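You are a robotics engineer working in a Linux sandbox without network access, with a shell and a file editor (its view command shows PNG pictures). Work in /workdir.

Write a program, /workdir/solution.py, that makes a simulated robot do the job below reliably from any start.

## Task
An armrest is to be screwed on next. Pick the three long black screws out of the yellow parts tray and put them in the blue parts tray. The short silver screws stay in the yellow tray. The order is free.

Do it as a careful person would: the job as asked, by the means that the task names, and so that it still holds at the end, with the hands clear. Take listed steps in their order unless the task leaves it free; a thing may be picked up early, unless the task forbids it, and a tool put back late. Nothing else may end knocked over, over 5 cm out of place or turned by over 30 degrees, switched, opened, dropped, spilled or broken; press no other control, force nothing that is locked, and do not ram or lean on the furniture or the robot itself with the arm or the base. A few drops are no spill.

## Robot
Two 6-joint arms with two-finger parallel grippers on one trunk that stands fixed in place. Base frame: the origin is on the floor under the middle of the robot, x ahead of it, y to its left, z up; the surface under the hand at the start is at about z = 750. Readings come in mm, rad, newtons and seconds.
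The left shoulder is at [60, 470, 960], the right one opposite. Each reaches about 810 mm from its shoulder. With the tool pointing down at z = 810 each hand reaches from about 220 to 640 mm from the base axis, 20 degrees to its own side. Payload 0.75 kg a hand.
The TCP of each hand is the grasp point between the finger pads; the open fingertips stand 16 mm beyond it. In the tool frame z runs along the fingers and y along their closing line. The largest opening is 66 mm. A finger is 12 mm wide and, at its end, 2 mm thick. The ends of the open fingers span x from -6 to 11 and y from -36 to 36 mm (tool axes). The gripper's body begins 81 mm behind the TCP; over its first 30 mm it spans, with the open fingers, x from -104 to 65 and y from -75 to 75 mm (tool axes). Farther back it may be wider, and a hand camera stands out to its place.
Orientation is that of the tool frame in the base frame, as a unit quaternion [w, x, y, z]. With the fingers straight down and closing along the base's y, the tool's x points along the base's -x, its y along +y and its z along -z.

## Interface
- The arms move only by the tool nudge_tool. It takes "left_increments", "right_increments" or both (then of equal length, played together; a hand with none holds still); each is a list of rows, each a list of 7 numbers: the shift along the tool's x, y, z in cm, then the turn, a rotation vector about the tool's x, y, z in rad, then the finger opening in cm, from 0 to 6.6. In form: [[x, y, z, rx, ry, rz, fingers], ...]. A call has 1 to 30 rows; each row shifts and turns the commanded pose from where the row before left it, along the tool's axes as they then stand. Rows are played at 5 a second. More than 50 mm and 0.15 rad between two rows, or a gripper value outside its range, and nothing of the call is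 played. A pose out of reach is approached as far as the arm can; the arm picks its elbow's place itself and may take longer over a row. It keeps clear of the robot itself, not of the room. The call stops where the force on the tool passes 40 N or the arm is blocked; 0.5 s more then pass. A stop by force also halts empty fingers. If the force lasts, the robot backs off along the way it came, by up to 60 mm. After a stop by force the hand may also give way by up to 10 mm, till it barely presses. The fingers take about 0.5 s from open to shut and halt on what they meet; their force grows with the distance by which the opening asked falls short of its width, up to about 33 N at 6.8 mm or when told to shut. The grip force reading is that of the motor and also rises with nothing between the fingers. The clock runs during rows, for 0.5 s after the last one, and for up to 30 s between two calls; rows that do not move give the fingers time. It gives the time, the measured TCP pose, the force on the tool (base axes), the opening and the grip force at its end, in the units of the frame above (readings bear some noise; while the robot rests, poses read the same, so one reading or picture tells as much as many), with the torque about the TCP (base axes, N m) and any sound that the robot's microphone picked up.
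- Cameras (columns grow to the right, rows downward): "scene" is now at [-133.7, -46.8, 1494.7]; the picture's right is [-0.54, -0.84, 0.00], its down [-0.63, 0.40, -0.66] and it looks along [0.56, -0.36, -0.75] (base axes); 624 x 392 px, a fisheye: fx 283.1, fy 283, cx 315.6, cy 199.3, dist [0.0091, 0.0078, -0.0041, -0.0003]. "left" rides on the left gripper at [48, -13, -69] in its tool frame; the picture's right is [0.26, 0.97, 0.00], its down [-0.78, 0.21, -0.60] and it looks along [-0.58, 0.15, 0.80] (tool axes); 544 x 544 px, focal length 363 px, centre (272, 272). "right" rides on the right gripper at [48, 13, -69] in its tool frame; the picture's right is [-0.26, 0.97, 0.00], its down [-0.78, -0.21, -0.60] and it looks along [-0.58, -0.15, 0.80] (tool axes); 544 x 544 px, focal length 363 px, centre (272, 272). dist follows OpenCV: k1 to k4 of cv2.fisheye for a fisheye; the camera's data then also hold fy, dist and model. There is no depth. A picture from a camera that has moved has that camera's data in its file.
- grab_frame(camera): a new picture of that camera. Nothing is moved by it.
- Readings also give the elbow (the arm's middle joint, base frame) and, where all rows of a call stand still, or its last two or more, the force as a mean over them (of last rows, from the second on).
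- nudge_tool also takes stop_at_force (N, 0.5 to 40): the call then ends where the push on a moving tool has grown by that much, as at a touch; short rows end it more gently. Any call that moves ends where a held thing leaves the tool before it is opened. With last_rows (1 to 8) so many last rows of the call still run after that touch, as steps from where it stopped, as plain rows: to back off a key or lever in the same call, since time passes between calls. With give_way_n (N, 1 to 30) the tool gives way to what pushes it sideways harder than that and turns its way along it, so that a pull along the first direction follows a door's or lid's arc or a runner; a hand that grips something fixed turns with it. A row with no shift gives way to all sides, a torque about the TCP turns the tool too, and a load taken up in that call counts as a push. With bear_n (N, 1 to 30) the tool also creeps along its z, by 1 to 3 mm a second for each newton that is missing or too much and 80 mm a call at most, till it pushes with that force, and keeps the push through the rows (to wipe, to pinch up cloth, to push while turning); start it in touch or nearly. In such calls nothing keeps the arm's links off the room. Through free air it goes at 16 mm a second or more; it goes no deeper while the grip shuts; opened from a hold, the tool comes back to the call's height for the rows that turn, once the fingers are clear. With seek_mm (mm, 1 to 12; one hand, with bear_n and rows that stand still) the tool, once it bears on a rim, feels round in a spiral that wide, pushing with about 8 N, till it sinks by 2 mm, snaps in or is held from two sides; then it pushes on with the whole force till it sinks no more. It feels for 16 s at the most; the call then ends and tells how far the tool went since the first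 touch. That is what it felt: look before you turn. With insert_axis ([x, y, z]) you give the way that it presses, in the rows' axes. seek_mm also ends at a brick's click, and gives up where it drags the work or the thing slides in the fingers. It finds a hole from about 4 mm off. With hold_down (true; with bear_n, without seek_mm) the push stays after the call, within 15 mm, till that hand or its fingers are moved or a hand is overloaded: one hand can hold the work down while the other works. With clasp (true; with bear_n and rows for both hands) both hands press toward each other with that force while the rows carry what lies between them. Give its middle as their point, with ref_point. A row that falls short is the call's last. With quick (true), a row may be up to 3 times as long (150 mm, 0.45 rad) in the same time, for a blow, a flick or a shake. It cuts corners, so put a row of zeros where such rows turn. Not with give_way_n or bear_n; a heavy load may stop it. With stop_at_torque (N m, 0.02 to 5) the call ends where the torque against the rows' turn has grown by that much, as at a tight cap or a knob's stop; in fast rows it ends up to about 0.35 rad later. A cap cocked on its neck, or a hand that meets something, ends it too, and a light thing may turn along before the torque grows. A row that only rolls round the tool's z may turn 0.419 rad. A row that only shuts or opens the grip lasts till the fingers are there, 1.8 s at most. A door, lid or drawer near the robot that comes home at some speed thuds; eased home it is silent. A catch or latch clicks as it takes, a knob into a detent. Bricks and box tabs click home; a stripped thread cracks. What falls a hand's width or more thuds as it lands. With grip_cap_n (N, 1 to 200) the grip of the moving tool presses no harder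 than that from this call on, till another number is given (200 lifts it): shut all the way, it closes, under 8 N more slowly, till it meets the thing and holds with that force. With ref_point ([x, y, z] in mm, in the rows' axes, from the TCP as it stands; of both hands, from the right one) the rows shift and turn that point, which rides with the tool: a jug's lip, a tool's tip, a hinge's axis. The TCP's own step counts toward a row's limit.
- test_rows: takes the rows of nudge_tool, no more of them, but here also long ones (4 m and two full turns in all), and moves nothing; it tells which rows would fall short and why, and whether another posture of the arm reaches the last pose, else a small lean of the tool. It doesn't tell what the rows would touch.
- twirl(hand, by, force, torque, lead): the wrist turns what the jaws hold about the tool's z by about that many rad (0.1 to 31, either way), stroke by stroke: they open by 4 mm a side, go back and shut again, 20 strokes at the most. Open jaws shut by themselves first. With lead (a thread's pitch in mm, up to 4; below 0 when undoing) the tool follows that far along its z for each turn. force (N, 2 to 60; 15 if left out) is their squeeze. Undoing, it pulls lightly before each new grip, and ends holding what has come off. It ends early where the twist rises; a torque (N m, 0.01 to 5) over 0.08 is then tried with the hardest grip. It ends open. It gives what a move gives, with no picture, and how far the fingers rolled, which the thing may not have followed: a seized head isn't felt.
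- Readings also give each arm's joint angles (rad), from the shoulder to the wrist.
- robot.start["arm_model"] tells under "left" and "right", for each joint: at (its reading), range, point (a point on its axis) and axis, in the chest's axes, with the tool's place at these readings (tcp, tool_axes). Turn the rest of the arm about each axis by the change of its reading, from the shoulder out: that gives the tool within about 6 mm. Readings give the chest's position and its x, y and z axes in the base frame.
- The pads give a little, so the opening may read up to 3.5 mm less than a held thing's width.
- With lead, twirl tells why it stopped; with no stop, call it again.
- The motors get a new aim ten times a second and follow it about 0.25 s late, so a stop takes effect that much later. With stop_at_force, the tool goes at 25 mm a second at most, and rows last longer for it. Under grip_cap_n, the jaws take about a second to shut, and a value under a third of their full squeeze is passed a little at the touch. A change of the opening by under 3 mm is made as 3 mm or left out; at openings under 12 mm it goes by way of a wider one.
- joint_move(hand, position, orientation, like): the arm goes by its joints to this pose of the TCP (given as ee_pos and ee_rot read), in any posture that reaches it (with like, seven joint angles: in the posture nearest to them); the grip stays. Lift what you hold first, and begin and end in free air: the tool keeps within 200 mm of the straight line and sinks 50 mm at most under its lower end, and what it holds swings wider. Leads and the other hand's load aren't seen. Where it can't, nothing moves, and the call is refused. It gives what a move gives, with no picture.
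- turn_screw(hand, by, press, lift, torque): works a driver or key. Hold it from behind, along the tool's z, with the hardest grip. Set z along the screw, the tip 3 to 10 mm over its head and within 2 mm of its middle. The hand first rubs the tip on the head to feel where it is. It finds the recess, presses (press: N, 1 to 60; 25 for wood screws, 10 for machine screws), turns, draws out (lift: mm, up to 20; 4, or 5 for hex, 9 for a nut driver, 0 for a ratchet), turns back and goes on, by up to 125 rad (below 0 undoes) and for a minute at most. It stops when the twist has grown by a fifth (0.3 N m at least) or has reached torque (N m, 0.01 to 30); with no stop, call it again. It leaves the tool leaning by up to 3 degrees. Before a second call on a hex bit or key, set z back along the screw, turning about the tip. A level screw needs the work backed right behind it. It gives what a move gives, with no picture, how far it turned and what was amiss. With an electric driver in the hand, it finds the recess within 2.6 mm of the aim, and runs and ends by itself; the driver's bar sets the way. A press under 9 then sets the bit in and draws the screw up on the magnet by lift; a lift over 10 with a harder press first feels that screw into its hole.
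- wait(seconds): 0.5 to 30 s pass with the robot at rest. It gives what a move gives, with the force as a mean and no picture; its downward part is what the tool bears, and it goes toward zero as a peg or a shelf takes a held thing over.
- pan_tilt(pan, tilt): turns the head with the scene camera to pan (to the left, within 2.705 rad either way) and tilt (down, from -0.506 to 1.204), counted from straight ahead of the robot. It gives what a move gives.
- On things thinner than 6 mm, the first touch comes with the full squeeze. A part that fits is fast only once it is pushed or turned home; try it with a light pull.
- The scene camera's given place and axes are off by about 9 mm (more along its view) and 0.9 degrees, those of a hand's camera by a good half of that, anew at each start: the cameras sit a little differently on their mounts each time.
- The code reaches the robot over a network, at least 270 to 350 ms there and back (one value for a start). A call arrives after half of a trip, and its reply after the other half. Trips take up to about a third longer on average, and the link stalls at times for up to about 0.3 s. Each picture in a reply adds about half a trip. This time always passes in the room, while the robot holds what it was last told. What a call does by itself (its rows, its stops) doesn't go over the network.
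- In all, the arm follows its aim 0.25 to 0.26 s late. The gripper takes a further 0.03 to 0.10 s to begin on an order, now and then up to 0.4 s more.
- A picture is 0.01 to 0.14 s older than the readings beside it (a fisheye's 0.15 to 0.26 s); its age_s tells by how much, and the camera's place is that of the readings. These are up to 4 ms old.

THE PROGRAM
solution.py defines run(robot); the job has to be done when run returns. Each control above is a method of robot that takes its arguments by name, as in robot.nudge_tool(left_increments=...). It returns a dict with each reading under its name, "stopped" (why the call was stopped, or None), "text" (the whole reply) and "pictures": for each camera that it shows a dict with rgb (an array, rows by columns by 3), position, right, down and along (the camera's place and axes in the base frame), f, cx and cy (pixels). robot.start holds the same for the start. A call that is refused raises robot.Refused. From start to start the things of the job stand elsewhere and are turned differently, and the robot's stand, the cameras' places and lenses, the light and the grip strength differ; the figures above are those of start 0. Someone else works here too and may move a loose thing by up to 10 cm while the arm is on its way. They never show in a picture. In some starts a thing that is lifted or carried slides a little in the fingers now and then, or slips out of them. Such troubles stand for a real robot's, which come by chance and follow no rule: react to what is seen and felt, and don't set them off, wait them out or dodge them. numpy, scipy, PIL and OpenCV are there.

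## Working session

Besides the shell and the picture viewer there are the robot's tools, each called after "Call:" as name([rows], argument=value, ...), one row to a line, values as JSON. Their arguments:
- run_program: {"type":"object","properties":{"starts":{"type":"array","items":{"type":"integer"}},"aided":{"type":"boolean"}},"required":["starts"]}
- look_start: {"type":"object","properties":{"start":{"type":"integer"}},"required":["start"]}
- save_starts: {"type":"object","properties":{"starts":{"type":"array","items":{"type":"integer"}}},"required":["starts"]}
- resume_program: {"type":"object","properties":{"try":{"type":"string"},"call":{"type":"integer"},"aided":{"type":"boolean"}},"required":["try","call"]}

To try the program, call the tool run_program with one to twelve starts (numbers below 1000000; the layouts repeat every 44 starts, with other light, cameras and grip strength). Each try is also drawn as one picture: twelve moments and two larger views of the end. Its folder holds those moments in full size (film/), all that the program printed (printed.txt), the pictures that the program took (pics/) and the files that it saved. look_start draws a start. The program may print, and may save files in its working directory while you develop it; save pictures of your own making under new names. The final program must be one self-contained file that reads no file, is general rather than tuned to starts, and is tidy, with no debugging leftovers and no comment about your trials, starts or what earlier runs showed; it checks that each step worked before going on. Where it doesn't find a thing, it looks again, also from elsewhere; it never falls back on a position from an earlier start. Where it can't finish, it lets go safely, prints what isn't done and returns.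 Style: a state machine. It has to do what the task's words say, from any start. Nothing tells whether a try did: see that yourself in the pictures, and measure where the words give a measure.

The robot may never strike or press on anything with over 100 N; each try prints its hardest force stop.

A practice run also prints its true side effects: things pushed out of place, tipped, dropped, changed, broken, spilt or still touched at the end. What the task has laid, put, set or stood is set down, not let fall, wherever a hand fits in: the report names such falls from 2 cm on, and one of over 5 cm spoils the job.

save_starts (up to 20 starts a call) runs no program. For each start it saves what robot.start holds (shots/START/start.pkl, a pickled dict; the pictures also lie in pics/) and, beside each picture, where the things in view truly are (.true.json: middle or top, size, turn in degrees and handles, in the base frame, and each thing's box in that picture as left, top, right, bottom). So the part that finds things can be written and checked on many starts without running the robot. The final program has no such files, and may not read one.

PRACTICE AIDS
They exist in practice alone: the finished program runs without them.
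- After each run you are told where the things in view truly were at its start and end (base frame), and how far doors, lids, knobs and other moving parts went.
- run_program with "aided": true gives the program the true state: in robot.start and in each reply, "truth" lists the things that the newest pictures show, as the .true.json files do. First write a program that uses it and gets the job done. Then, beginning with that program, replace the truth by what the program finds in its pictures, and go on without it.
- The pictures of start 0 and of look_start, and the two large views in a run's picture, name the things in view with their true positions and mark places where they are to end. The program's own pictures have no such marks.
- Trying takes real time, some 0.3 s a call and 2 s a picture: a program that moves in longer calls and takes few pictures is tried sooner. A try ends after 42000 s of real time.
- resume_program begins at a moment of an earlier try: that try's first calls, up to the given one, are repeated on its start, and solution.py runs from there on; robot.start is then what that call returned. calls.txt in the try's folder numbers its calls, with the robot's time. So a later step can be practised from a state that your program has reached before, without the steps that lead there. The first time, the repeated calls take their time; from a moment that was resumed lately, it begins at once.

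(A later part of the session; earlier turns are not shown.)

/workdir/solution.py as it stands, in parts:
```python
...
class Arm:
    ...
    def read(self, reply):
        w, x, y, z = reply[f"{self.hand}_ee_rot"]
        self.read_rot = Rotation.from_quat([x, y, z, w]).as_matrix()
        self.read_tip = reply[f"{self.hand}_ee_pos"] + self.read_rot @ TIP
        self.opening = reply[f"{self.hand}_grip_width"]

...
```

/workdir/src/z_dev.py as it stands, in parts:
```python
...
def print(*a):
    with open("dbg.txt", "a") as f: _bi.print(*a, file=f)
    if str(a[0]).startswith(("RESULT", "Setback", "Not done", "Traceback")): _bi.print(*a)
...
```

```bash
cd /workdir && sed -n 930,1444p solution.py
```

```text
            + roll_cost(arm, tips, rots))
    for rot in shunned:
        cost += 8 * np.maximum(rots[:, :, 0] @ rot[:, 0], 0) ** 2
    return cheapest(tips, rots, WIDE_OPEN, cost, lambda tips, *_: excess(-tips[:, 2], -RIM - 70, 10))


def grounded(tips, rots, opening, floor):
    """One pose or many, moved along the fingers' line until the lower one's end is on the floor."""
    drop = 5.0 * np.abs(rots[..., 2, 0]) + (opening / 2 + 1.7) * np.abs(rots[..., 2, 1])
    return tips + ((floor + drop - tips[..., 2]) / rots[..., 2, 2])[..., None] * rots[..., 2]


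def beside_pads(points):
    """How far points (from TIP, tool axes) lie outside the width of the fingers."""
    x, back = points[..., 0], -points[..., 2]
    return np.maximum(x - 5.0 - 0.2 * back, -4.9 - 0.36 * back - x)


def access_cost(arm, screw, trays, others, shunned, tips, rots, opening):
    """How crowded poses at a screw are, how badly they show it, and how like the `shunned` ones."""
    ends = screw.placed(SCREW_ENDS)
    rays = unit(carried_points(arm.camera_place[None], tips, rots) - ends)
    at_rim = ends + rays * (RIM - 0.1 - ends[:, 2:]) / np.maximum(rays[..., 2:], 0.1)
    hidden = wall_gap(at_rim, trays, screw.xy) < [0, 3]
    return (crowding_cost(tips, rots, opening, trays, others, screw.xy, 6.0)
            + hidden @ [2, 8] + 12 * hidden.all(axis=1)
            + excess(np.arccos(rays[:, 0, 2].clip(-1, 1)), 0.5, 0.4)
            + sum(3 * np.exp(np.einsum("nij,ij->n", rots, rot) * 6 - 18) for rot in shunned))


def plan_grasp(arm, screw, trays, others, shunned=()):
    """A pose with the shank or the head between the open fingers and their ends on the floor."""
    turns = hand_turns(arm, screw.xy, screw.yaw, np.pi)
    along = turn(screw.yaw * UP) @ SCREW_AXIS
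    turns = turns[np.abs(turns[:, :, 1] @ along) < 0.65]
    grips = screw.placed(SHANK_HEIGHT * UP + np.outer(GRIP_PLACES, SCREW_AXIS))
    tips, rots = np.repeat(grips, len(turns), axis=0), np.tile(turns, (len(grips), 1, 1))
    tips = grounded(tips, rots, ON_SHANK, screw.floor)

    def from_hand(points):
        return (screw.placed(points) - tips[:, None]) @ rots

    surface = from_hand(SCREW_SURFACE)
    between = beside_pads(surface) < 2.5
    low = np.where(between, surface[..., 1], np.inf).min(axis=1)
    high = np.where(between, surface[..., 1], -np.inf).max(axis=1)
    tips += (low + high)[:, None] / 2 * rots[:, :, 1]
    head = from_hand(SCREW_ENDS[1:])[:, 0]
    on_head = beside_pads(head) < 0
    tips = grounded(tips, rots, np.where(on_head, ON_HEAD, ON_SHANK), screw.floor)
    axis = from_hand(np.linspace(*SCREW_ENDS, 11))
    depths = np.where(beside_pads(axis) < 0, -axis[..., 2], 0)
    depth = np.where(on_head, depths[:, -1] - 0.7, depths.max(axis=1))
    cost = (excess(np.abs(rots[:, :, 1] @ along), 0, 0.3) + excess(np.abs(rots[:, 2, 1]), 0, 0.4)
            + np.where(depth > 1.5, excess(-depth, -4.2, 0.9), np.inf) + 0.5 * on_head
            + excess(-np.abs(beside_pads(head)), -3.5, 2) + excess(np.abs(head[:, 0]), 11, 4))
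    further_cost = partial(access_cost, arm, screw, trays, others, shunned)
    best, slope = None, rots[:, 2, 1] / -rots[:, 2, 2]
    for opening in GRASP_OPENINGS:
        # The upper one of two slanting fingers would pass over a screw that is far from the lower one.
        room = (opening - high + low) / 2
        shift = np.maximum(room - np.maximum(2.2 / (np.abs(slope) + 0.01), 2.5), 0)
        resting = grounded(tips + (shift * np.sign(slope))[:, None] * rots[:, :, 1], rots, opening,
                           screw.floor)
        caught = depth - ((tips - resting) * rots[:, :, 2]).sum(axis=1)
        fit = (excess(shift - room, -5, 2.1) + excess(-shift - room, -5, 2.1) + 0.1 * room
               + excess(-caught, -1.8, 0.8))
        total = cost + np.where(room > 0.8, fit, np.inf) + posture_cost(arm, resting, rots)
        best = cheapest(resting, rots, opening, total, further_cost, best)
    return best


def way_out(screw, trays):
    """The level direction across a screw in which its head has the more room to roll."""
    across = np.array([-np.sin(screw.yaw), np.cos(screw.yaw), 0.0])
    ahead, behind = wall_gap(screw.placed(SCREW_CREST) + np.outer([20, -20], across), trays, screw.xy)
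    return across if ahead > behind else -across


def plan_nudge(arm, screw, trays, others, shunned=()):
    """A pose with the ends of the shut fingers on a screw's head or behind it, so as to roll it."""
    away, turns = way_out(screw, trays), hand_turns(arm, screw.xy, screw.yaw, np.pi)
    offsets, rots = np.repeat(NUDGE_PLACES, len(turns)), np.tile(turns, (len(NUDGE_PLACES), 1, 1))
    tips = screw.placed(SCREW_CREST) + np.outer(offsets, away)
    along = away @ rots
    behind = np.abs(along[:, :2]) @ [5.0, 1.7] - offsets
    cost = (NUDGE_COST + posture_cost(arm, tips + NUDGE_STROKE * away, rots)
            + excess(-behind, -12, 4.5) + excess(-behind, -4, 1.5) + excess(-along[:, 2], 0, 0.3))
    return cheapest(tips, rots, SHUT, cost, partial(access_cost, arm, screw, trays, others, shunned))


def plan_set_down(arm, held, spots, trays, others):
    """A pose that lays a screw with its ends at `held` (from TIP, tool axes) on one of the spots."""
    turns = hand_turns(arm, spots[0], 0.0, np.pi / 9)
    heights = (turns @ held.T)[:, 2] - SCREW_END_RADII
    lowest = np.minimum(heights.min(axis=1), (turns @ fingers(ON_SHANK, [0]).T)[:, 2].min(axis=1))
    fall = (heights - lowest[:, None]).mean(axis=1)
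    offsets = np.column_stack([-(turns @ held.mean(axis=0))[:, :2], -lowest])
    tips, rots = (spots[:, None] + offsets).reshape(-1, 3), np.tile(turns, (len(spots), 1, 1))
    cost = (posture_cost(arm, tips, rots) + roll_cost(arm, tips, rots)
            + np.tile(excess(fall, 0, 6), len(spots)) + excess(np.abs(rots[:, 2, 1]), 0, 0.5)
            + excess(np.arccos((rots[:, 2] @ unit(arm.camera_place)).clip(-1, 1)), 0.7, 0.4))

    def further_cost(tips, rots, opening):
        ends = carried_points(held, tips, rots)
        gap = (wall_gap(ends, trays, spots[0]) - SCREW_END_RADII).min(axis=1)
        cost = crowding_cost(tips, rots, opening, trays, others, spots[0], 18.0) + excess(-gap, -18, 6)
        for screw in others:
            apart = length(ends[:, :, None] - screw.placed(SCREW_ENDS)).min(axis=(1, 2))
            cost += excess(-apart, -23, 8)
        return cost

    return cheapest(tips, rots, RELEASE_OPEN, cost, further_cost)


def handover_spot(scene, arms, trays):
    """A place on the bare bench, well clear of its edges and the trays, that both hands reach."""
    step = 5.0
    grid = level_grid(np.mean([tray.xy for tray in trays], axis=0), 260, step, BENCH)
    bare = np.pad(cv2.medianBlur(scene.bare(grid).astype(np.uint8), 5), 1)
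    room = step * cv2.distanceTransform(bare, cv2.DIST_L2, 5)[1:-1, 1:-1]
    room = np.min([room] + [tray.outside_by(grid) for tray in trays], axis=0)
    reach = np.max([length(grid[..., :2] - arm.chain.shoulder[:2]) for arm in arms], axis=0)
    cost = np.where(room > 30, excess(reach, 570, 50) + excess(-room, -105, 18), np.inf)
    return grid.reshape(-1, 3)[cost.argmin()] if np.isfinite(cost.min()) else None


def spots_in(tray):
    spots = np.array([[x, y, 0] for x in (0, -19, 19, -38, 38) for y in (0, -20, 20)], float)
    return placed(spots, *tray.xy, tray.yaw, TRAY_FLOOR)


# ---------------------------------------------------------------- the job

HEAD_POSES = [(0.0, 0.95), (0.35, 0.85), (-0.35, 0.85), (0.0, 1.15), (0.0, 0.7)]
CARRY_HEIGHT = RIM + 16.0   # of the lowest point: over the rims, yet a slip is only a short fall
HELD_OPENING = (2.5, 15.0)  # what the fingers read on a shank, at the least, and on a head, at most
TYPICAL_HOLD = np.array([[-10.0, 0.0, -3.0], [10.0, 0.0, -6.5]])
MOST_NUDGES, MOST_SETBACKS, MOST_STEPS = 6, 24, 200


class State(Enum):
    LOCATE = auto()         # find both trays with the scene camera
    COUNT = auto()          # count the screws in the blue tray
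    SEEK = auto()           # find the next screw and choose the hand for it
    SEARCH = auto()         # look over the bench for a screw that is in neither tray
    NUDGE = auto()          # roll a screw off a wall where the fingers cannot get round it
    APPROACH = auto()       # steer the fingers down around the screw
    GRASP = auto()          # shut them and lift
    CARRY = auto()          # take the screw over the blue tray
    RELAY = auto()          # take it over a spot on the bench that both hands reach
    SET_DOWN = auto()       # lower it, let go and draw back
    CONFIRM = auto()        # see that the yellow tray holds no more black screws
    FINISH = auto()


def relay_cost(screw):
    """What a detour by the bench is worth in the planner's costs; more if the screw lay there."""
    return 7.0 if screw.floor > BENCH else 20.0


class Job:
    def __init__(self, robot):
        self.robot = robot
        self.arms = [Arm(robot, hand) for hand in ("left", "right")]
        self.arm = self.arms[0]     # the one over the bench; the other is parked
        self.witness = None         # the arm that has last seen the blue tray
        self.scene = None
        self.trays = {}
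        self.delivered = []         # the black screws in the blue tray
        self.silver = []            # the silver ones in the yellow tray
        self.loose = []             # where screws were laid down or lost on the way
        self.tried = []             # the tool orientations of the tries since the last good grasp
        self.blocked = []           # where the held screw has not reached the floor
        self.screw = self.plan = self.held = None
        self.setbacks = 0
        self.done = False

    def run(self):
        state = State.LOCATE
        for _ in range(MOST_STEPS):
            if state is State.FINISH:
                break
            try:
                state = getattr(self, state.name.lower())()
            except (Setback, self.robot.Refused) as setback:
                state = self.recover(setback)
        self.finish()

    def recover(self, setback):
        print(f"Setback: {setback}.")
        self.setbacks += 1
        if isinstance(setback, Slipped):
            self.loose.append(self.arm.tip[:2])
        if self.setbacks > MOST_SETBACKS:
            return State.FINISH
        if self.arm.holding:
            return State.CARRY if len(self.blocked) < 3 else State.RELAY
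        return State.COUNT if len(self.trays) == 2 and self.setbacks % 4 else State.LOCATE

    # ------------------------------------------------------------ looking

    def note_tray(self, tray):
        if tray.colour == "blue":
            self.delivered = [screw.carried(self.trays["blue"], tray) for screw in self.delivered]
        self.trays[tray.colour] = tray

    def look_from_head(self):
        for pan, tilt in HEAD_POSES:
            self.robot.pan_tilt(pan=pan, tilt=tilt)
            yield SceneView(self.robot.grab_frame(camera="scene")["pictures"]["scene"])

    def look_down(self, place, arms, shunned):
        """A view from above of a place, by the best of these arms; None if it is out of reach."""
        plans = {arm: plan_survey(arm, place, shunned) for arm in arms}
        costs = {arm: plan.cost + 6 * (arm is not self.arm) for arm, plan in plans.items() if plan}
        if not costs:
            return None
        arm = min(costs, key=costs.get)
        if arm is not self.arm:
            self.arm.park()
            self.arm = arm
        arm.rise(RIM + 45)
        arm.move(plans[arm].tip, plans[arm].rot, WIDE_OPEN)
        return arm.look()

    def tray_views(self, colour, arms):
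        """Views of a whole tray, each from another side, corrected by its rim."""
        shunned = []
        for _ in range(4):
            last = self.trays[colour]
            view = self.look_down(last.xy, arms, shunned)
            if view is None:
                return
            fit = fit_tray(view, last)
            if fit is None:
                rough, share = spot_tray(view, colour, last.xy, 210, last)
                if share > 0.15:
                    self.note_tray(rough)
                    fit = fit_tray(view, rough)
            if length(self.trays[colour].xy - last.xy) < 45:
                shunned.append(self.arm.rot)
                if fit:
                    self.note_tray(fit[0])
                    view.fault = fit[1]
                    self.arm.take_bearings(view.fault)
                    yield view

    def screws_in(self, colour, expected, arms):
        """The black screws in a tray. Where they are not as many as expected, it looks again."""
        most = None
        for look, view in enumerate(self.tray_views(colour, arms)):
            tray = self.trays[colour]
            view.keep_to(tray.mouth(0.5))
            screws = [screw for screw in find_black_screws(view, [tray], tray.xy, 85)
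                      if tray.holds(screw.xy)]
            if colour == "blue":
                self.witness = self.arm
            else:
                self.silver = find_silver_screws(view, tray, screws)
            if len(screws) == expected or most is not None and len(screws) >= len(most) and look:
                return screws
            most = screws if most is None else most
        if most is None:
            self.trays.pop(colour)
            raise Setback(f"the {colour} tray is not where it was")
        return most

    def strays_near(self, place, arms, looks=2):
        """The black screws on the bench around a place."""
        shunned = []
        for _ in range(looks):
            view = self.look_down(place, arms, shunned)
            if view is None:
                break
            shunned.append(self.arm.rot)
            for last in [tray for tray in self.trays.values() if tray.outside_by(place) < 60]:
                tray, share = spot_tray(view, last.colour, last.xy, 210, last)
                if share > 0.2:
                    self.note_tray(tray)
            screws = [screw for screw in find_black_screws(view, self.trays.values(), place, 130)
                      if on_bench(view, screw)]
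            if screws:
                return screws
        return []

    def next_screws(self, arms):
        """The screws to choose from: those on the bench first, else those in the yellow tray."""
        screws, missing = [], max(SCREWS_WANTED - len(self.delivered), 1)
        if any(plan_survey(arm, self.trays["yellow"].xy) for arm in arms):
            screws = self.screws_in("yellow", max(missing - len(self.loose), 0), arms)
        while self.loose:
            strays = self.strays_near(self.loose[-1], arms) if len(screws) < missing else []
            if strays:
                return strays
            self.loose.pop()
        return screws

    def follow_screw(self):
        """Look at the chosen screw and keep the plan on it. Returns whether it showed."""
        last, yellow = self.screw, self.trays["yellow"]
        screw = track_screw(self.arm.look(), last, self.trays.values())
        if screw is None:
            return False
        self.screw, self.plan = screw, self.plan.following(last, screw)
        if yellow.holds(last.xy):
            self.note_tray(replace(yellow, xy=yellow.xy + screw.xy - last.xy))
        return True

    # ------------------------------------------------------------ the states

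    def locate(self):
        for arm in self.arms:
            arm.park()
        self.trays, self.delivered = {}, []
        for self.scene in self.look_from_head():
            for colour in ("yellow", "blue"):
                tray, share = spot_tray(self.scene, colour, [520, 0], 420)
                if share > 0.55:
                    self.trays[colour] = tray
            if len(self.trays) == 2:
                return State.COUNT
        raise Setback("the scene camera does not show both trays")

    def count(self):
        expected = self.delivered
        self.delivered = self.screws_in("blue", len(expected), self.arms)
        if len(self.delivered) < len(expected):
            self.loose.append(expected[-1].xy)
        return State.CONFIRM if len(self.delivered) >= SCREWS_WANTED else State.SEEK

    def confirm(self):
        self.done = not self.screws_in("yellow", 0, self.arms)
        return State.FINISH if self.done else State.SEEK

    def seek(self):
        screws = self.next_screws(self.arms)
        if not screws:
            return State.SEARCH
        options = {arm: self.best_option(arm, screws) for arm in self.arms}
        # The hands disagree by centimetres, so each works only from what its own camera has seen.
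        informed = self.arm is self.witness
        for _ in range(3):
            arm = min(options, key=lambda arm: options[arm][0] + 2.0 * (arm is not self.arm))
            if informed and arm is self.arm:
                break
            if plan_survey(arm, self.trays["blue"].xy):
                self.delivered = self.screws_in("blue", len(self.delivered), [arm])
            options[arm], informed = self.best_option(arm, self.next_screws([arm])), True
        _, self.screw, self.plan = options[self.arm]
        if self.plan is None:
            self.setbacks += MOST_SETBACKS // 4
            raise Setback("no screw is within reach")
        return State.NUDGE if self.plan.opening == SHUT else State.APPROACH

    def best_option(self, arm, screws):
        """The cost of the easiest screw for an arm, with that screw and the plan for it."""
        trays, best = list(self.trays.values()), (2 * WORST_COST, None, None)
        onward = plan_set_down(arm, TYPICAL_HOLD, spots_in(self.trays["blue"]), trays, [])
        for screw in screws:
            others = [other for other in screws + self.silver if other is not screw]
            plans = [plan_grasp(arm, screw, trays, others, self.tried)]
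            if len(self.tried) < MOST_NUDGES and (not plans[0] or plans[0].cost > NUDGE_COST):
                plans.append(plan_nudge(arm, screw, trays, others, self.tried))
            for plan in filter(None, plans):
                cost = plan.cost + min(onward.cost if onward else np.inf, relay_cost(screw))
                best = min(best, (cost, screw, plan), key=lambda option: option[0])
        return best

    def search(self):
        yellow, blue = self.trays["yellow"].xy, self.trays["blue"].xy
        ways = np.arange(6) * np.pi / 3 + 0.3 * self.setbacks
        around = 100 * np.column_stack([np.cos(ways), np.sin(ways)])
        for place in [blue, (yellow + blue) / 2, yellow, *(yellow + around), *(blue + around)]:
            screws = self.strays_near(place, self.arms, looks=1)
            if screws:
                self.loose += [screw.xy for screw in screws]
                return State.SEEK
        self.setbacks += MOST_SETBACKS // 3
        raise Setback("a black screw is nowhere to be seen")

    def nudge(self):
        self.come_over()
        self.hover(13)
        away = way_out(self.screw, self.trays.values())
        for tip in (self.plan.tip, self.screw.placed(SCREW_CREST) + NUDGE_STROKE * away):
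            self.arm.move(tip - 1.5 * UP, self.plan.rot, pace=6.0, press=True)
        return State.SEEK

    def approach(self):
        arm = self.arm
        clear = finger_gap(self.plan.tip[None], self.plan.rot[None], self.plan.opening,
                           self.trays.values(), self.screw.xy)[0] > 5
        self.come_over()
        for leeway in (4.0, 4.5, 6.0):
            self.hover(14)
            early = arm.touch_down(self.plan.tip, self.plan.rot)
            if clear or early < 0:
                arm.note_touch(early)
            if self.follow_screw() and self.off_plan() < leeway and early < 6:
                return State.GRASP
            arm.rise(self.screw.floor + 26)
        raise Setback("the fingers do not reach down to the screw")

    def come_over(self):
        over_rim = RIM - self.screw.floor
        self.tried.append(self.plan.rot)
        self.arm.move(self.plan.raised(over_rim + 42), self.plan.rot, self.plan.opening)
        self.hover(over_rim + 16)

    def hover(self, height):
        self.arm.move(self.plan.raised(height), self.plan.rot, pace=20.0)
        if not self.follow_screw():
            raise Setback("the screw is not where it was")

    def off_plan(self):
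        """How far the fingers stand beside their place; sideways it counts more if they slant."""
        along, across, _ = np.abs((self.plan.tip - self.arm.tip) @ self.arm.rot)
        return max(along, across, 3.2 * across * abs(self.arm.rot[2, 1]))

    def grasp(self):
        arm = self.arm
        tip, rot, ends = arm.tip, arm.rot, self.screw.placed(SCREW_ENDS)
        width = ON_HEAD if beside_pads((ends[1] - tip) @ rot) < 0 else ON_SHANK
        sway = max(arm.opening - width, 0) / 2 * np.clip(-rot[2, 1] / 0.08, -1, 1)
        arm.grip(SHUT, sway)
        if not HELD_OPENING[0] < arm.opening < HELD_OPENING[1]:
            arm.grip(self.plan.opening, -sway)
            raise Setback("the fingers shut on no screw")
        centred = tip + (ends.mean(axis=0) - tip) @ rot[:, 1] * rot[:, 1]
        self.held = (ends - grounded(centred, rot, arm.opening, self.screw.floor)) @ rot * [1, 0, 1]
        arm.holding, self.tried, self.blocked = True, [], []
        if self.screw.floor == BENCH and self.loose:
            self.loose.pop()
        return State.CARRY

    def carry(self):
        arm = self.arm
        arm.rise(CARRY_HEIGHT + 6)
        for _ in range(4):
            last = self.trays["blue"]
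            self.plan = plan_set_down(arm, self.held, spots_in(last), list(self.trays.values()),
                                      self.delivered + self.blocked)
            if self.plan is None or self.plan.cost > relay_cost(self.screw) + 4:
                break
            arm.move(self.plan.tip + (CARRY_HEIGHT - TRAY_FLOOR) * UP, self.plan.rot, pace=25.0)
            view = arm.look()
            tray, share = spot_tray(view, "blue", last.xy, 210, last)
            steepness = unit(view.centre - [*last.xy, RIM])[2]      # a flat view tells less
            if share < 0.15:
                self.find_blue_again()
            elif steepness * (length(tray.xy - last.xy) + 40 * abs(tray.yaw - last.yaw)) > 11:
                self.note_tray(tray)
            else:
                return State.SET_DOWN
        return State.RELAY

    def find_blue_again(self):
        for scene in self.look_from_head():
            tray, share = spot_tray(scene, "blue", self.trays["blue"].xy, 240, self.trays["blue"])
            if share > 0.4:
                self.note_tray(tray)
                return

    def relay(self):
        arm, trays = self.arm, list(self.trays.values())
        spot = handover_spot(self.scene, self.arms, trays)
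        self.plan = None if spot is None else plan_set_down(arm, self.held, spot[None], trays, [])
        if self.plan is None:
            raise Setback("there is no place to lay the screw for the other hand")
        arm.rise(CARRY_HEIGHT + 6)
        arm.move(self.plan.tip + (CARRY_HEIGHT - BENCH) * UP, self.plan.rot, pace=25.0)
        return State.SET_DOWN

    def set_down(self):
        arm, plan = self.arm, self.plan
        laid = Screw((plan.tip + plan.rot @ self.held.mean(axis=0))[:2], 0.0, TRAY_FLOOR)
        arm.move(plan.tip + 14 * UP, plan.rot, pace=15.0)
        if arm.touch_down(plan.tip + UP, plan.rot, most_steps=2) > 9.5:
            self.blocked.append(laid)
            raise Setback("the screw does not reach the floor")
        self.let_go()
        if self.trays["blue"].holds(laid.xy):
            self.delivered.append(laid)
        else:
            self.loose.append(laid.xy)
        return State.COUNT

    def let_go(self):
        arm = self.arm
        arm.holding = False
        arm.grip(max(RELEASE_OPEN - 4, arm.opening + 7))
        if arm.opening < RELEASE_OPEN - 7:
            raise Setback("the fingers did not open")
        arm.rise(RIM + 45)

    def lay_down_here(self):
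        arm = self.arm
        if arm.holding:
            arm.touch_down(np.append(arm.tip[:2], floor_under(arm.tip, self.trays.values()) + 3), arm.rot)
            self.let_go()

    def finish(self):
        for step in [self.lay_down_here] + [arm.park for arm in self.arms]:
            try:
                step()
            except (Setback, self.robot.Refused) as setback:
                print(f"Setback: {setback}.")
        if not self.done:
            print(f"Not done: {len(self.delivered)} of the {SCREWS_WANTED} black screws are known "
                  "to be in the blue tray.")


def run(robot):
    Job(robot).run()
```

```bash
cd /workdir && awk '{ if (length($0) > 105) print FILENAME": "FNR": "length($0) }' solution.py; python - <<'E'
import ast,re
src=open('solution.py').read()
t=ast.parse(src)
names=set()
for n in ast.walk(t):
    if isinstance(n,(ast.FunctionDef,ast.ClassDef)): names.add(n.name)
    elif isinstance(n,ast.Name) and isinstance(n.ctx,ast.Store): names.add(n.id)
    elif isinstance(n,ast.Attribute) and isinstance(n.ctx,ast.Store): names.add(n.attr)
    elif isinstance(n,ast.arg): names.add(n.arg)
    elif isinstance(n,(ast.Import,ast.ImportFrom)):
        for a in n.names: names.add(a.asname or a.name)
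for n in sorted(names):
    if len(re.findall(r'\b'+re.escape(n)+r'\b',src))<2: print('once:',n)
E
grep -n "open(\|truth\|pickle\|imwrite\|print(" solution.py; cp solution.py solution_final_a.py
```

```text
solution.py: 735: 106
solution.py: 1429: 106
once: approach
once: carry
once: confirm
once: locate
once: nudge
once: relay
once: search
once: seek
once: set_down
1120:        print(f"Setback: {setback}.")
1437:                print(f"Setback: {setback}.")
1439:            print(f"Not done: {len(self.delivered)} of the {SCREWS_WANTED} black screws are known "
```

Call:
run_program(starts=[1000,1001,1002,1003,1004,1005,1006,1007,1008,1009,1010,1011])

```text
start 1000: the program ran to its end; ended at 179 s after 78 calls; force stops 0; side effects: none; picture: runs/026_start1000/film.png
truly, at the start (base frame, mm): long screw middle [440.0, 102.0, 759.0], turned -63.0 degrees; parts tray middle [480.0, -65.0, 763.0], turned 161.0 degrees; long screw middle [440.0, 58.0, 759.0], turned -16.0 degrees; long screw middle [480.0, 91.0, 759.0], turned 31.0 degrees; parts tray middle [482.0, 80.0, 763.0], turned 0.0 degrees
truly, at the end (base frame, mm): parts tray middle [477.0, -62.0, 763.0], turned 161.0 degrees; short screw middle [526.0, 101.0, 759.0], turned -139.0 degrees; parts tray middle [488.0, 80.0, 763.0], turned 1.0 degrees
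truly, parts that move: spares drawer slides from 0 (shut) to 360 (open) mm: 0 at the start, 0 to 0 on the way, 0 at the end

start 1001: the program ran to its end; ended at 188 s after 82 calls; force stops 0; side effects: none; picture: runs/026_start1001/film.png
truly, at the start (base frame, mm): long screw middle [545.0, 23.0, 759.0], turned -108.0 degrees; parts tray middle [391.0, -142.0, 763.0], turned 61.0 degrees; long screw middle [515.0, -8.0, 759.0], turned -61.0 degrees; long screw middle [567.0, -13.0, 759.0], turned -14.0 degrees; short screw middle [577.0, -59.0, 759.0], turned -138.0 degrees; parts tray middle [560.0, -23.0, 763.0], turned -45.0 degrees; short screw middle [602.0, -37.0, 759.0], turned 175.0 degrees
truly, at the end (base frame, mm): long screw middle [390.0, -120.0, 759.0], turned -104.0 degrees; parts tray middle [391.0, -141.0, 763.0], turned 61.0 degrees; long screw middle [365.0, -144.0, 759.0], turned -156.0 degrees; long screw middle [393.0, -144.0, 759.0], turned 98.0 degrees
truly, parts that move: spares drawer slides from 0 (shut) to 360 (open) mm: 0 at the start, 0 to 0 on the way, 0 at the end; third swivel hood of the base turns from 0 (shut) to 360 (open) degrees: -0 at the start, -0 to -0 on the way, -0 at the end; third twin wheel of the base turns from 0 (shut) to 360 (open) degrees: 0 at the start, 0 to 0 on the way, 0 at the end

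start 1002: the program ran to its end; ended at 194 s after 86 calls; force stops 2, the hardest at 40 N; side effects: none; picture: runs/026_start1002/film.png
truly, at the start (base frame, mm): parts tray middle [410.0, -140.0, 763.0], turned -133.0 degrees; parts tray middle [559.0, -22.0, 763.0], turned -45.0 degrees; short screw middle [576.0, -58.0, 759.0], turned -138.0 degrees; short screw middle [602.0, -36.0, 759.0], turned 175.0 degrees
truly, at the end (base frame, mm): long screw middle [418.0, -134.0, 759.0], turned -102.0 degrees; parts tray middle [406.0, -143.0, 763.0], turned -134.0 degrees; long screw middle [442.0, -119.0, 759.0], turned 169.0 degrees; long screw middle [390.0, -156.0, 759.0], turned -14.0 degrees
truly, parts that move: spares drawer slides from 0 (shut) to 360 (open) mm: 0 at the start, 0 to 0 on the way, 0 at the end; third swivel hood of the base turns from 0 (shut) to 360 (open) degrees: -0 at the start, -0 to -0 on the way, -0 at the end; third twin wheel of the base turns from 0 (shut) to 360 (open) degrees: 0 at the start, 0 to 0 on the way, 0 at the end; fifth swivel hood of the base turns from 0 (shut) to 360 (open) degrees: -0 at the start, -0 to -0 on the way, -0 at the end; fifth twin wheel of the base turns from 0 (shut) to 360 (open) degrees: -0 at the start, -0 to -0 on the way, -0 at the end

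start 1003: the program ran to its end; ended at 180 s after 79 calls; force stops 0; side effects: none; picture: runs/026_start1003/film.png
truly, at the start (base frame, mm): parts tray middle [300.0, -96.0, 763.0], turned 12.0 degrees; long screw middle [437.0, -27.0, 759.0], turned -61.0 degrees; short screw middle [498.0, -78.0, 759.0], turned -138.0 degrees; parts tray middle [482.0, -42.0, 763.0], turned -45.0 degrees; short screw middle [524.0, -56.0, 759.0], turned 175.0 degrees; fifth swivel hood of the base middle [740.0, -502.0, 845.0], turned to -0.0 degrees (shut 0.0, open 360.0); fifth twin wheel of the base middle [744.0, -507.0, 863.0], turned to -0.0 degrees (shut 0.0, open 360.0)
truly, at the end (base frame, mm): long screw middle [322.0, -112.0, 759.0], turned 39.0 degrees; parts tray middle [300.0, -98.0, 763.0], turned 11.0 degrees; long screw middle [314.0, -72.0, 759.0], turned -100.0 degrees; long screw middle [296.0, -98.0, 759.0], turned -16.0 degrees; short screw middle [497.0, -76.0, 759.0], turned -139.0 degrees
truly, parts that move: fifth swivel hood of the base turns from 0 (shut) to 360 (open) degrees: -0 at the start, -0 to -0 on the way, -0 at the end; fifth twin wheel of the base turns from 0 (shut) to 360 (open) degrees: -0 at the start, -0 to -0 on the way, -0 at the end; spares drawer slides from 0 (shut) to 360 (open) mm: 0 at the start, 0 to 0 on the way, 0 at the end

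start 1004: the program ran to its end; ended at 241 s after 101 calls; force stops 0; side effects: none; picture: runs/026_start1004/film.png
truly, at the start (base frame, mm): long screw middle [475.0, 94.0, 759.0], turned -108.0 degrees; parts tray middle [297.0, -102.0, 763.0], turned 5.0 degrees; long screw middle [444.0, 63.0, 759.0], turned -61.0 degrees; long screw middle [496.0, 58.0, 759.0], turned -14.0 degrees; parts tray middle [489.0, 48.0, 763.0], turned -45.0 degrees; short screw middle [506.0, 12.0, 759.0], turned -138.0 degrees; short screw middle [532.0, 34.0, 759.0], turned 175.0 degrees
truly, at the end (base frame, mm): parts tray middle [293.0, -101.0, 763.0], turned 3.0 degrees
truly, parts that move: spares drawer slides from 0 (shut) to 360 (open) mm: 0 at the start, 0 to 0 on the way, 0 at the end
Setback: the screw slipped out of the fingers.

start 1005: the program ran to its end; ended at 158 s after 73 calls; force stops 0; side effects: none; picture: runs/026_start1005/film.png
truly, at the start (base frame, mm): parts tray middle [391.0, -2.0, 763.0], turned 164.0 degrees; parts tray middle [613.0, 90.0, 763.0], turned -45.0 degrees
truly, at the end (base frame, mm): parts tray middle [391.0, 0.0, 763.0], turned 165.0 degrees
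truly, parts that move: spares drawer slides from 0 (shut) to 360 (open) mm: 0 at the start, 0 to 0 on the way, 0 at the end; third swivel hood of the base turns from 0 (shut) to 360 (open) degrees: -0 at the start, -0 to -0 on the way, -0 at the end; third twin wheel of the base turns from 0 (shut) to 360 (open) degrees: 0 at the start, 0 to 0 on the way, 0 at the end; fourth swivel hood of the base turns from 0 (shut) to 360 (open) degrees: -0 at the start, -0 to -0 on the way, -0 at the end; fourth twin wheel of the base turns from 0 (shut) to 360 (open) degrees: 0 at the start, 0 to 0 on the way, 0 at the end

start 1006: the program ran to its end; ended at 171 s after 75 calls; force stops 0; side effects: none; picture: runs/026_start1006/film.png
truly, at the start (base frame, mm): long screw middle [458.0, 110.0, 759.0], turned -108.0 degrees; parts tray middle [332.0, -70.0, 763.0], turned -156.0 degrees; long screw middle [428.0, 79.0, 759.0], turned -61.0 degrees; long screw middle [480.0, 74.0, 759.0], turned -14.0 degrees; short screw middle [490.0, 28.0, 759.0], turned -138.0 degrees; parts tray middle [473.0, 65.0, 763.0], turned -45.0 degrees
truly, at the end (base frame, mm): parts tray middle [328.0, -59.0, 763.0], turned -156.0 degrees
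truly, parts that move: spares drawer slides from 0 (shut) to 360 (open) mm: 0 at the start, 0 to 0 on the way, 0 at the end

start 1007: the program ran to its end; ended at 184 s after 81 calls; force stops 0; side effects: none; picture: runs/026_start1007/film.png
truly, at the start (base frame, mm): parts tray middle [436.0, -137.0, 763.0], turned -112.0 degrees; long screw middle [487.0, 24.0, 759.0], turned -61.0 degrees; parts tray middle [532.0, 9.0, 763.0], turned -45.0 degrees
truly, at the end (base frame, mm): long screw middle [423.0, -111.0, 759.0], turned -103.0 degrees; parts tray middle [436.0, -135.0, 763.0], turned -112.0 degrees; long screw middle [444.0, -163.0, 759.0], turned 41.0 degrees; long screw middle [432.0, -137.0, 759.0], turned -18.0 degrees
truly, parts that move: spares drawer slides from 0 (shut) to 360 (open) mm: 0 at the start, 0 to 0 on the way, 0 at the end

start 1008: the program ran to its end; ended at 187 s after 78 calls; force stops 0; side effects: none; picture: runs/026_start1008/film.png
truly, at the start (base frame, mm): long screw middle [585.0, -17.0, 759.0], turned -108.0 degrees; parts tray middle [465.0, -230.0, 763.0], turned 178.0 degrees; long screw middle [606.0, -52.0, 759.0], turned -14.0 degrees; parts tray middle [600.0, -62.0, 763.0], turned -45.0 degrees
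truly, at the end (base frame, mm): long screw middle [483.0, -214.0, 759.0], turned -169.0 degrees; parts tray middle [465.0, -230.0, 763.0], turned 178.0 degrees; long screw middle [444.0, -252.0, 759.0], turned 45.0 degrees; long screw middle [462.0, -231.0, 759.0], turned 35.0 degrees
truly, parts that move: fifth swivel hood of the base turns from 0 (shut) to 360 (open) degrees: -0 at the start, -0 to -0 on the way, -0 at the end; fifth twin wheel of the base turns from 0 (shut) to 360 (open) degrees: -0 at the start, -0 to -0 on the way, -0 at the end; spares drawer slides from 0 (shut) to 360 (open) mm: 0 at the start, 0 to 0 on the way, 0 at the end; third swivel hood of the base turns from 0 (shut) to 360 (open) degrees: -0 at the start, -0 to -0 on the way, -0 at the end; third twin wheel of the base turns from 0 (shut) to 360 (open) degrees: 0 at the start, 0 to 0 on the way, 0 at the end

start 1009: the program ran to its end; ended at 214 s after 91 calls; force stops 0; side effects: none; picture: runs/026_start1009/film.png
truly, at the start (base frame, mm): parts tray middle [373.0, -169.0, 763.0], turned 167.0 degrees; parts tray middle [564.0, -29.0, 763.0], turned -45.0 degrees; short screw middle [581.0, -66.0, 759.0], turned -138.0 degrees; short screw middle [607.0, -43.0, 759.0], turned 175.0 degrees
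truly, at the end (base frame, mm): long screw middle [371.0, -186.0, 759.0], turned 177.0 degrees; parts tray middle [375.0, -167.0, 763.0], turned 167.0 degrees; long screw middle [395.0, -150.0, 759.0], turned -34.0 degrees; long screw middle [355.0, -161.0, 759.0], turned 53.0 degrees
truly, parts that move: spares drawer slides from 0 (shut) to 360 (open) mm: 0 at the start, 0 to 0 on the way, 0 at the end; third swivel hood of the base turns from 0 (shut) to 360 (open) degrees: -0 at the start, -0 to -0 on the way, -0 at the end; third twin wheel of the base turns from 0 (shut) to 360 (open) degrees: 0 at the start, 0 to 0 on the way, 0 at the end

start 1010: the program ran to its end; ended at 168 s after 80 calls; force stops 0; side effects: none; picture: runs/026_start1010/film.png
truly, at the start (base frame, mm): long screw middle [570.0, -2.0, 759.0], turned -108.0 degrees; parts tray middle [460.0, -124.0, 763.0], turned 150.0 degrees; long screw middle [591.0, -38.0, 759.0], turned -14.0 degrees; parts tray middle [585.0, -47.0, 763.0], turned -45.0 degrees
truly, at the end (base frame, mm): long screw middle [448.0, -119.0, 759.0], turned -126.0 degrees; parts tray middle [459.0, -123.0, 763.0], turned 150.0 degrees; long screw middle [456.0, -95.0, 759.0], turned -22.0 degrees; long screw middle [470.0, -136.0, 759.0], turned 13.0 degrees
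truly, parts that move: spares drawer slides from 0 (shut) to 360 (open) mm: 0 at the start, 0 to 0 on the way, 0 at the end; third swivel hood of the base turns from 0 (shut) to 360 (open) degrees: -0 at the start, -0 to -0 on the way, -0 at the end; third twin wheel of the base turns from 0 (shut) to 360 (open) degrees: 0 at the start, 0 to 0 on the way, 0 at the end; fourth swivel hood of the base turns from 0 (shut) to 360 (open) degrees: -0 at the start, -0 to -0 on the way, -0 at the end; fifth swivel hood of the base turns from 0 (shut) to 360 (open) degrees: -0 at the start, -0 to -0 on the way, -0 at the end

start 1011: the program ran to its end; ended at 186 s after 76 calls; force stops 0; side effects: none; picture: runs/026_start1011/film.png
truly, at the start (base frame, mm): parts tray middle [390.0, -86.0, 763.0], turned -66.0 degrees; long screw middle [482.0, 25.0, 759.0], turned -61.0 degrees; parts tray middle [527.0, 11.0, 763.0], turned -45.0 degrees
truly, at the end (base frame, mm): parts tray middle [391.0, -89.0, 763.0], turned -67.0 degrees; long screw middle [407.0, -81.0, 759.0], turned -91.0 degrees
truly, parts that move: spares drawer slides from 0 (shut) to 360 (open) mm: 0 at the start, 0 to 0 on the way, 0 at the end; third swivel hood of the base turns from 0 (shut) to 360 (open) degrees: -0 at the start, -0 to -0 on the way, -0 at the end
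```

```bash
cd /workdir && cat ends.py; python ends.py 'runs/026_*'; for d in runs/026_*; do echo $d $(cat $d/printed.txt); done
```

```text
# last two hand pictures (blue count, yellow confirm) of each try
import sys,glob,cv2,numpy as np,re
ims=[]
for run in sorted(sum((glob.glob(a) for a in sys.argv[1:]),[]),key=lambda r:[int(x) for x in re.findall(r'\d+',r)]):
    P=[p for p in sorted(glob.glob(run+'/pics/*.png')+glob.glob(run+'/pics/*.jpg')) if 'scene' not in p][-2:]
    im=np.hstack([cv2.resize(cv2.imread(p)[:380,40:500],(253,209),interpolation=cv2.INTER_AREA) for p in P])
    cv2.putText(im,run.split('start')[1],(3,200),0,.7,(0,0,255),2);ims.append(im)
while len(ims)%3: ims.append(ims[0]*0)
cv2.imwrite('a.png',np.vstack([np.hstack(ims[i:i+3]) for i in range(0,len(ims),3)]))
runs/026_start1000
runs/026_start1001
runs/026_start1002
runs/026_start1003
runs/026_start1004 Setback: the screw slipped out of the fingers.
runs/026_start1005
runs/026_start1006
runs/026_start1007
runs/026_start1008
runs/026_start1009
runs/026_start1010
runs/026_start1011
```

View /workdir/a.png

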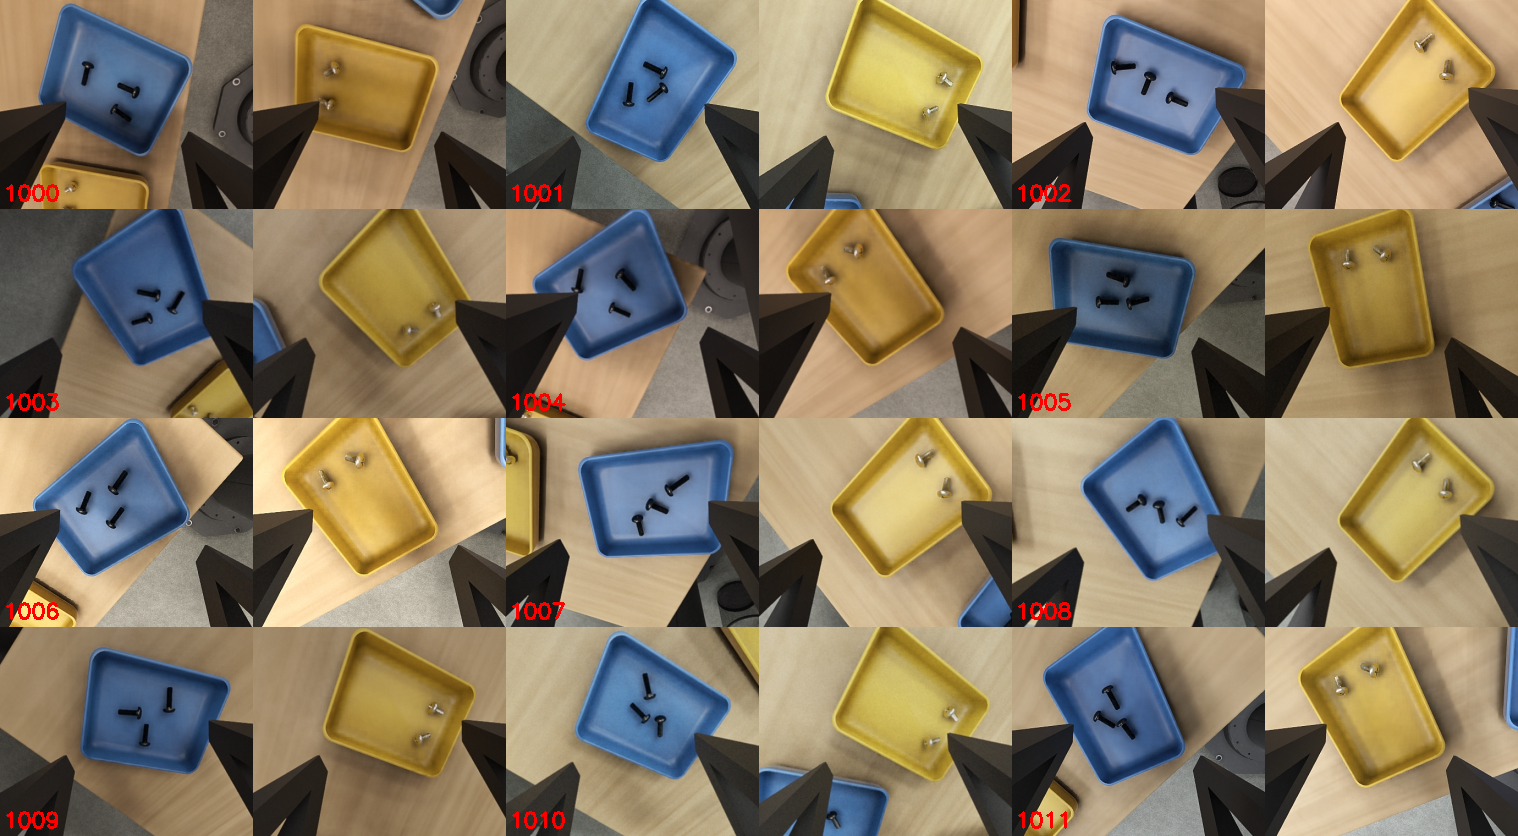

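```bash
cd /workdir && ls runs/026_start1002 runs/026_start1002/film; cut -c1-230 runs/026_start1002/calls.txt | head -100
```

```text
runs/026_start1002:
calls.txt
film
film.png
pics
printed.txt
solution.py

runs/026_start1002/film:
00_0s.png
01_8s.png
02_33s.png
03_49s.png
04_61s.png
05_74s.png
06_99s.png
07_113s.png
08_129s.png
09_145s.png
10_177s.png
11_194s.png
1 3.1 s nudge_tool
2 6.1 s nudge_tool
3 7.7 s pan_tilt
4 8.0 s grab_frame
5 13.7 s nudge_tool
6 14.0 s grab_frame
7 17.3 s nudge_tool
8 17.6 s grab_frame
9 25.5 s nudge_tool
10 28.8 s nudge_tool
11 29.1 s grab_frame
12 33.5 s nudge_tool
13 37.3 s nudge_tool
14 37.6 s grab_frame
15 43.3 s nudge_tool
16 47.4 s nudge_tool
17 49.4 s nudge_tool
18 49.7 s grab_frame
19 51.8 s nudge_tool
20 52.1 s grab_frame
21 54.5 s nudge_tool
22 56.0 s nudge_tool
23 56.3 s grab_frame
24 59.0 s nudge_tool
25 61.0 s nudge_tool
26 64.9 s nudge_tool
27 65.2 s grab_frame
28 67.5 s nudge_tool
29 69.3 s nudge_tool
30 70.8 s nudge_tool
31 73.7 s nudge_tool
32 76.0 s nudge_tool
33 78.2 s nudge_tool
34 78.6 s grab_frame
35 83.0 s nudge_tool
36 86.8 s nudge_tool
37 87.2 s grab_frame
38 92.2 s nudge_tool
39 94.2 s nudge_tool
40 94.5 s grab_frame
41 96.8 s nudge_tool
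42 97.1 s grab_frame
43 99.5 s nudge_tool
44 100.9 s nudge_tool
45 101.2 s grab_frame
46 104.1 s nudge_tool
47 106.2 s nudge_tool
48 109.8 s nudge_tool
49 110.2 s grab_frame
50 112.5 s nudge_tool
51 114.5 s nudge_tool
52 116.0 s nudge_tool
53 117.5 s nudge_tool
54 119.3 s nudge_tool
55 121.8 s nudge_tool
56 123.6 s nudge_tool
57 123.9 s grab_frame
58 128.6 s nudge_tool
59 129.0 s grab_frame
60 136.9 s nudge_tool
61 138.9 s nudge_tool
62 139.3 s grab_frame
63 141.4 s nudge_tool
64 141.7 s grab_frame
65 143.9 s nudge_tool
66 145.3 s nudge_tool
67 145.7 s grab_frame
68 148.4 s nudge_tool
69 150.4 s nudge_tool
70 152.1 s nudge_tool
71 154.7 s nudge_tool
72 156.1 s nudge_tool
73 159.2 s nudge_tool
74 165.9 s nudge_tool
75 166.3 s grab_frame
76 168.7 s nudge_tool
77 170.6 s nudge_tool
78 172.1 s nudge_tool
79 174.5 s nudge_tool
80 177.0 s nudge_tool
81 179.4 s nudge_tool
82 179.7 s grab_frame
83 182.9 s nudge_tool
84 183.3 s grab_frame
85 188.7 s nudge_tool
86 193.6 s nudge_tool
```

```bash
cd /workdir && cut -c1-200 runs/026_start1004/calls.txt | head -110; ls runs/026_start1004/pics
```

```text
1 3.1 s nudge_tool
2 6.5 s nudge_tool
3 8.2 s pan_tilt
4 8.5 s grab_frame
5 14.6 s nudge_tool
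6 14.9 s grab_frame
7 18.1 s nudge_tool
8 18.4 s grab_frame
9 27.5 s nudge_tool
10 29.3 s nudge_tool
11 29.6 s grab_frame
12 31.7 s nudge_tool
13 32.0 s grab_frame
14 34.1 s nudge_tool
15 35.5 s nudge_tool
16 35.8 s grab_frame
17 38.9 s nudge_tool
18 40.9 s nudge_tool
19 45.4 s nudge_tool
20 45.7 s grab_frame
21 47.8 s nudge_tool
22 49.6 s nudge_tool
23 51.0 s nudge_tool
24 53.5 s nudge_tool
25 55.6 s nudge_tool
26 59.8 s nudge_tool
27 63.7 s nudge_tool
28 64.0 s grab_frame
29 67.3 s nudge_tool
30 67.6 s grab_frame
31 75.0 s nudge_tool
32 80.8 s nudge_tool
33 82.6 s nudge_tool
34 82.8 s grab_frame
35 84.9 s nudge_tool
36 85.2 s grab_frame
37 87.3 s nudge_tool
38 88.7 s nudge_tool
39 89.0 s grab_frame
40 91.3 s nudge_tool
41 93.3 s nudge_tool
42 97.0 s nudge_tool
43 98.8 s nudge_tool
44 103.7 s nudge_tool
45 108.3 s nudge_tool
46 108.6 s grab_frame
47 111.9 s nudge_tool
48 112.2 s grab_frame
49 115.3 s nudge_tool
50 115.6 s grab_frame
51 121.2 s nudge_tool
52 126.0 s nudge_tool
53 130.8 s nudge_tool
54 131.1 s grab_frame
55 139.3 s nudge_tool
56 145.3 s nudge_tool
57 147.1 s nudge_tool
58 147.4 s grab_frame
59 149.7 s nudge_tool
60 149.9 s grab_frame
61 152.0 s nudge_tool
62 153.4 s nudge_tool
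63 153.7 s grab_frame
64 161.7 s nudge_tool
65 163.9 s nudge_tool
66 170.2 s nudge_tool
67 170.6 s grab_frame
68 172.9 s nudge_tool
69 174.7 s nudge_tool
70 176.1 s nudge_tool
71 177.5 s nudge_tool
72 179.7 s nudge_tool
73 181.9 s nudge_tool
74 186.0 s nudge_tool
75 189.8 s nudge_tool
76 190.1 s grab_frame
77 193.6 s nudge_tool
78 193.8 s grab_frame
79 200.1 s nudge_tool
80 202.0 s nudge_tool
81 202.3 s grab_frame
82 204.3 s nudge_tool
83 204.6 s grab_frame
84 206.7 s nudge_tool
85 208.1 s nudge_tool
86 209.5 s nudge_tool
87 209.8 s grab_frame
88 212.8 s nudge_tool
89 214.8 s nudge_tool
90 218.9 s nudge_tool
91 219.2 s grab_frame
92 221.3 s nudge_tool
93 223.1 s nudge_tool
94 224.5 s nudge_tool
95 226.5 s nudge_tool
96 228.9 s nudge_tool
97 231.5 s nudge_tool
98 231.8 s grab_frame
99 235.4 s nudge_tool
100 235.7 s grab_frame
101 240.4 s nudge_tool
000_left.json
000_left.png
000_right.json
000_right.png
000_scene.json
000_scene.png
005_scene.json
005_scene.png
008_left.json
008_left.png
010_left.json
010_left.png
014_left.json
014_left.png
016_left.json
016_left.png
020_left.json
020_left.png
025_left.json
025_left.png
036_left.json
036_left.png
039_left.json
039_left.png
045_left.json
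045_left.png
047_left.json
047_left.png
051_left.json
051_left.png
061_left.json
061_left.png
063_left.json
063_left.png
066_left.json
066_left.png
071_left.json
071_left.png
077_left.json
077_left.png
079_left.json
079_left.png
082_left.json
082_left.png
088_left.json
088_left.png
099_left.json
099_left.png
101_left.json
101_left.png
105_left.json
105_left.png
107_left.json
107_left.png
111_left.json
111_left.png
116_left.json
116_left.png
124_left.json
124_left.png
126_left.json
126_left.png
```

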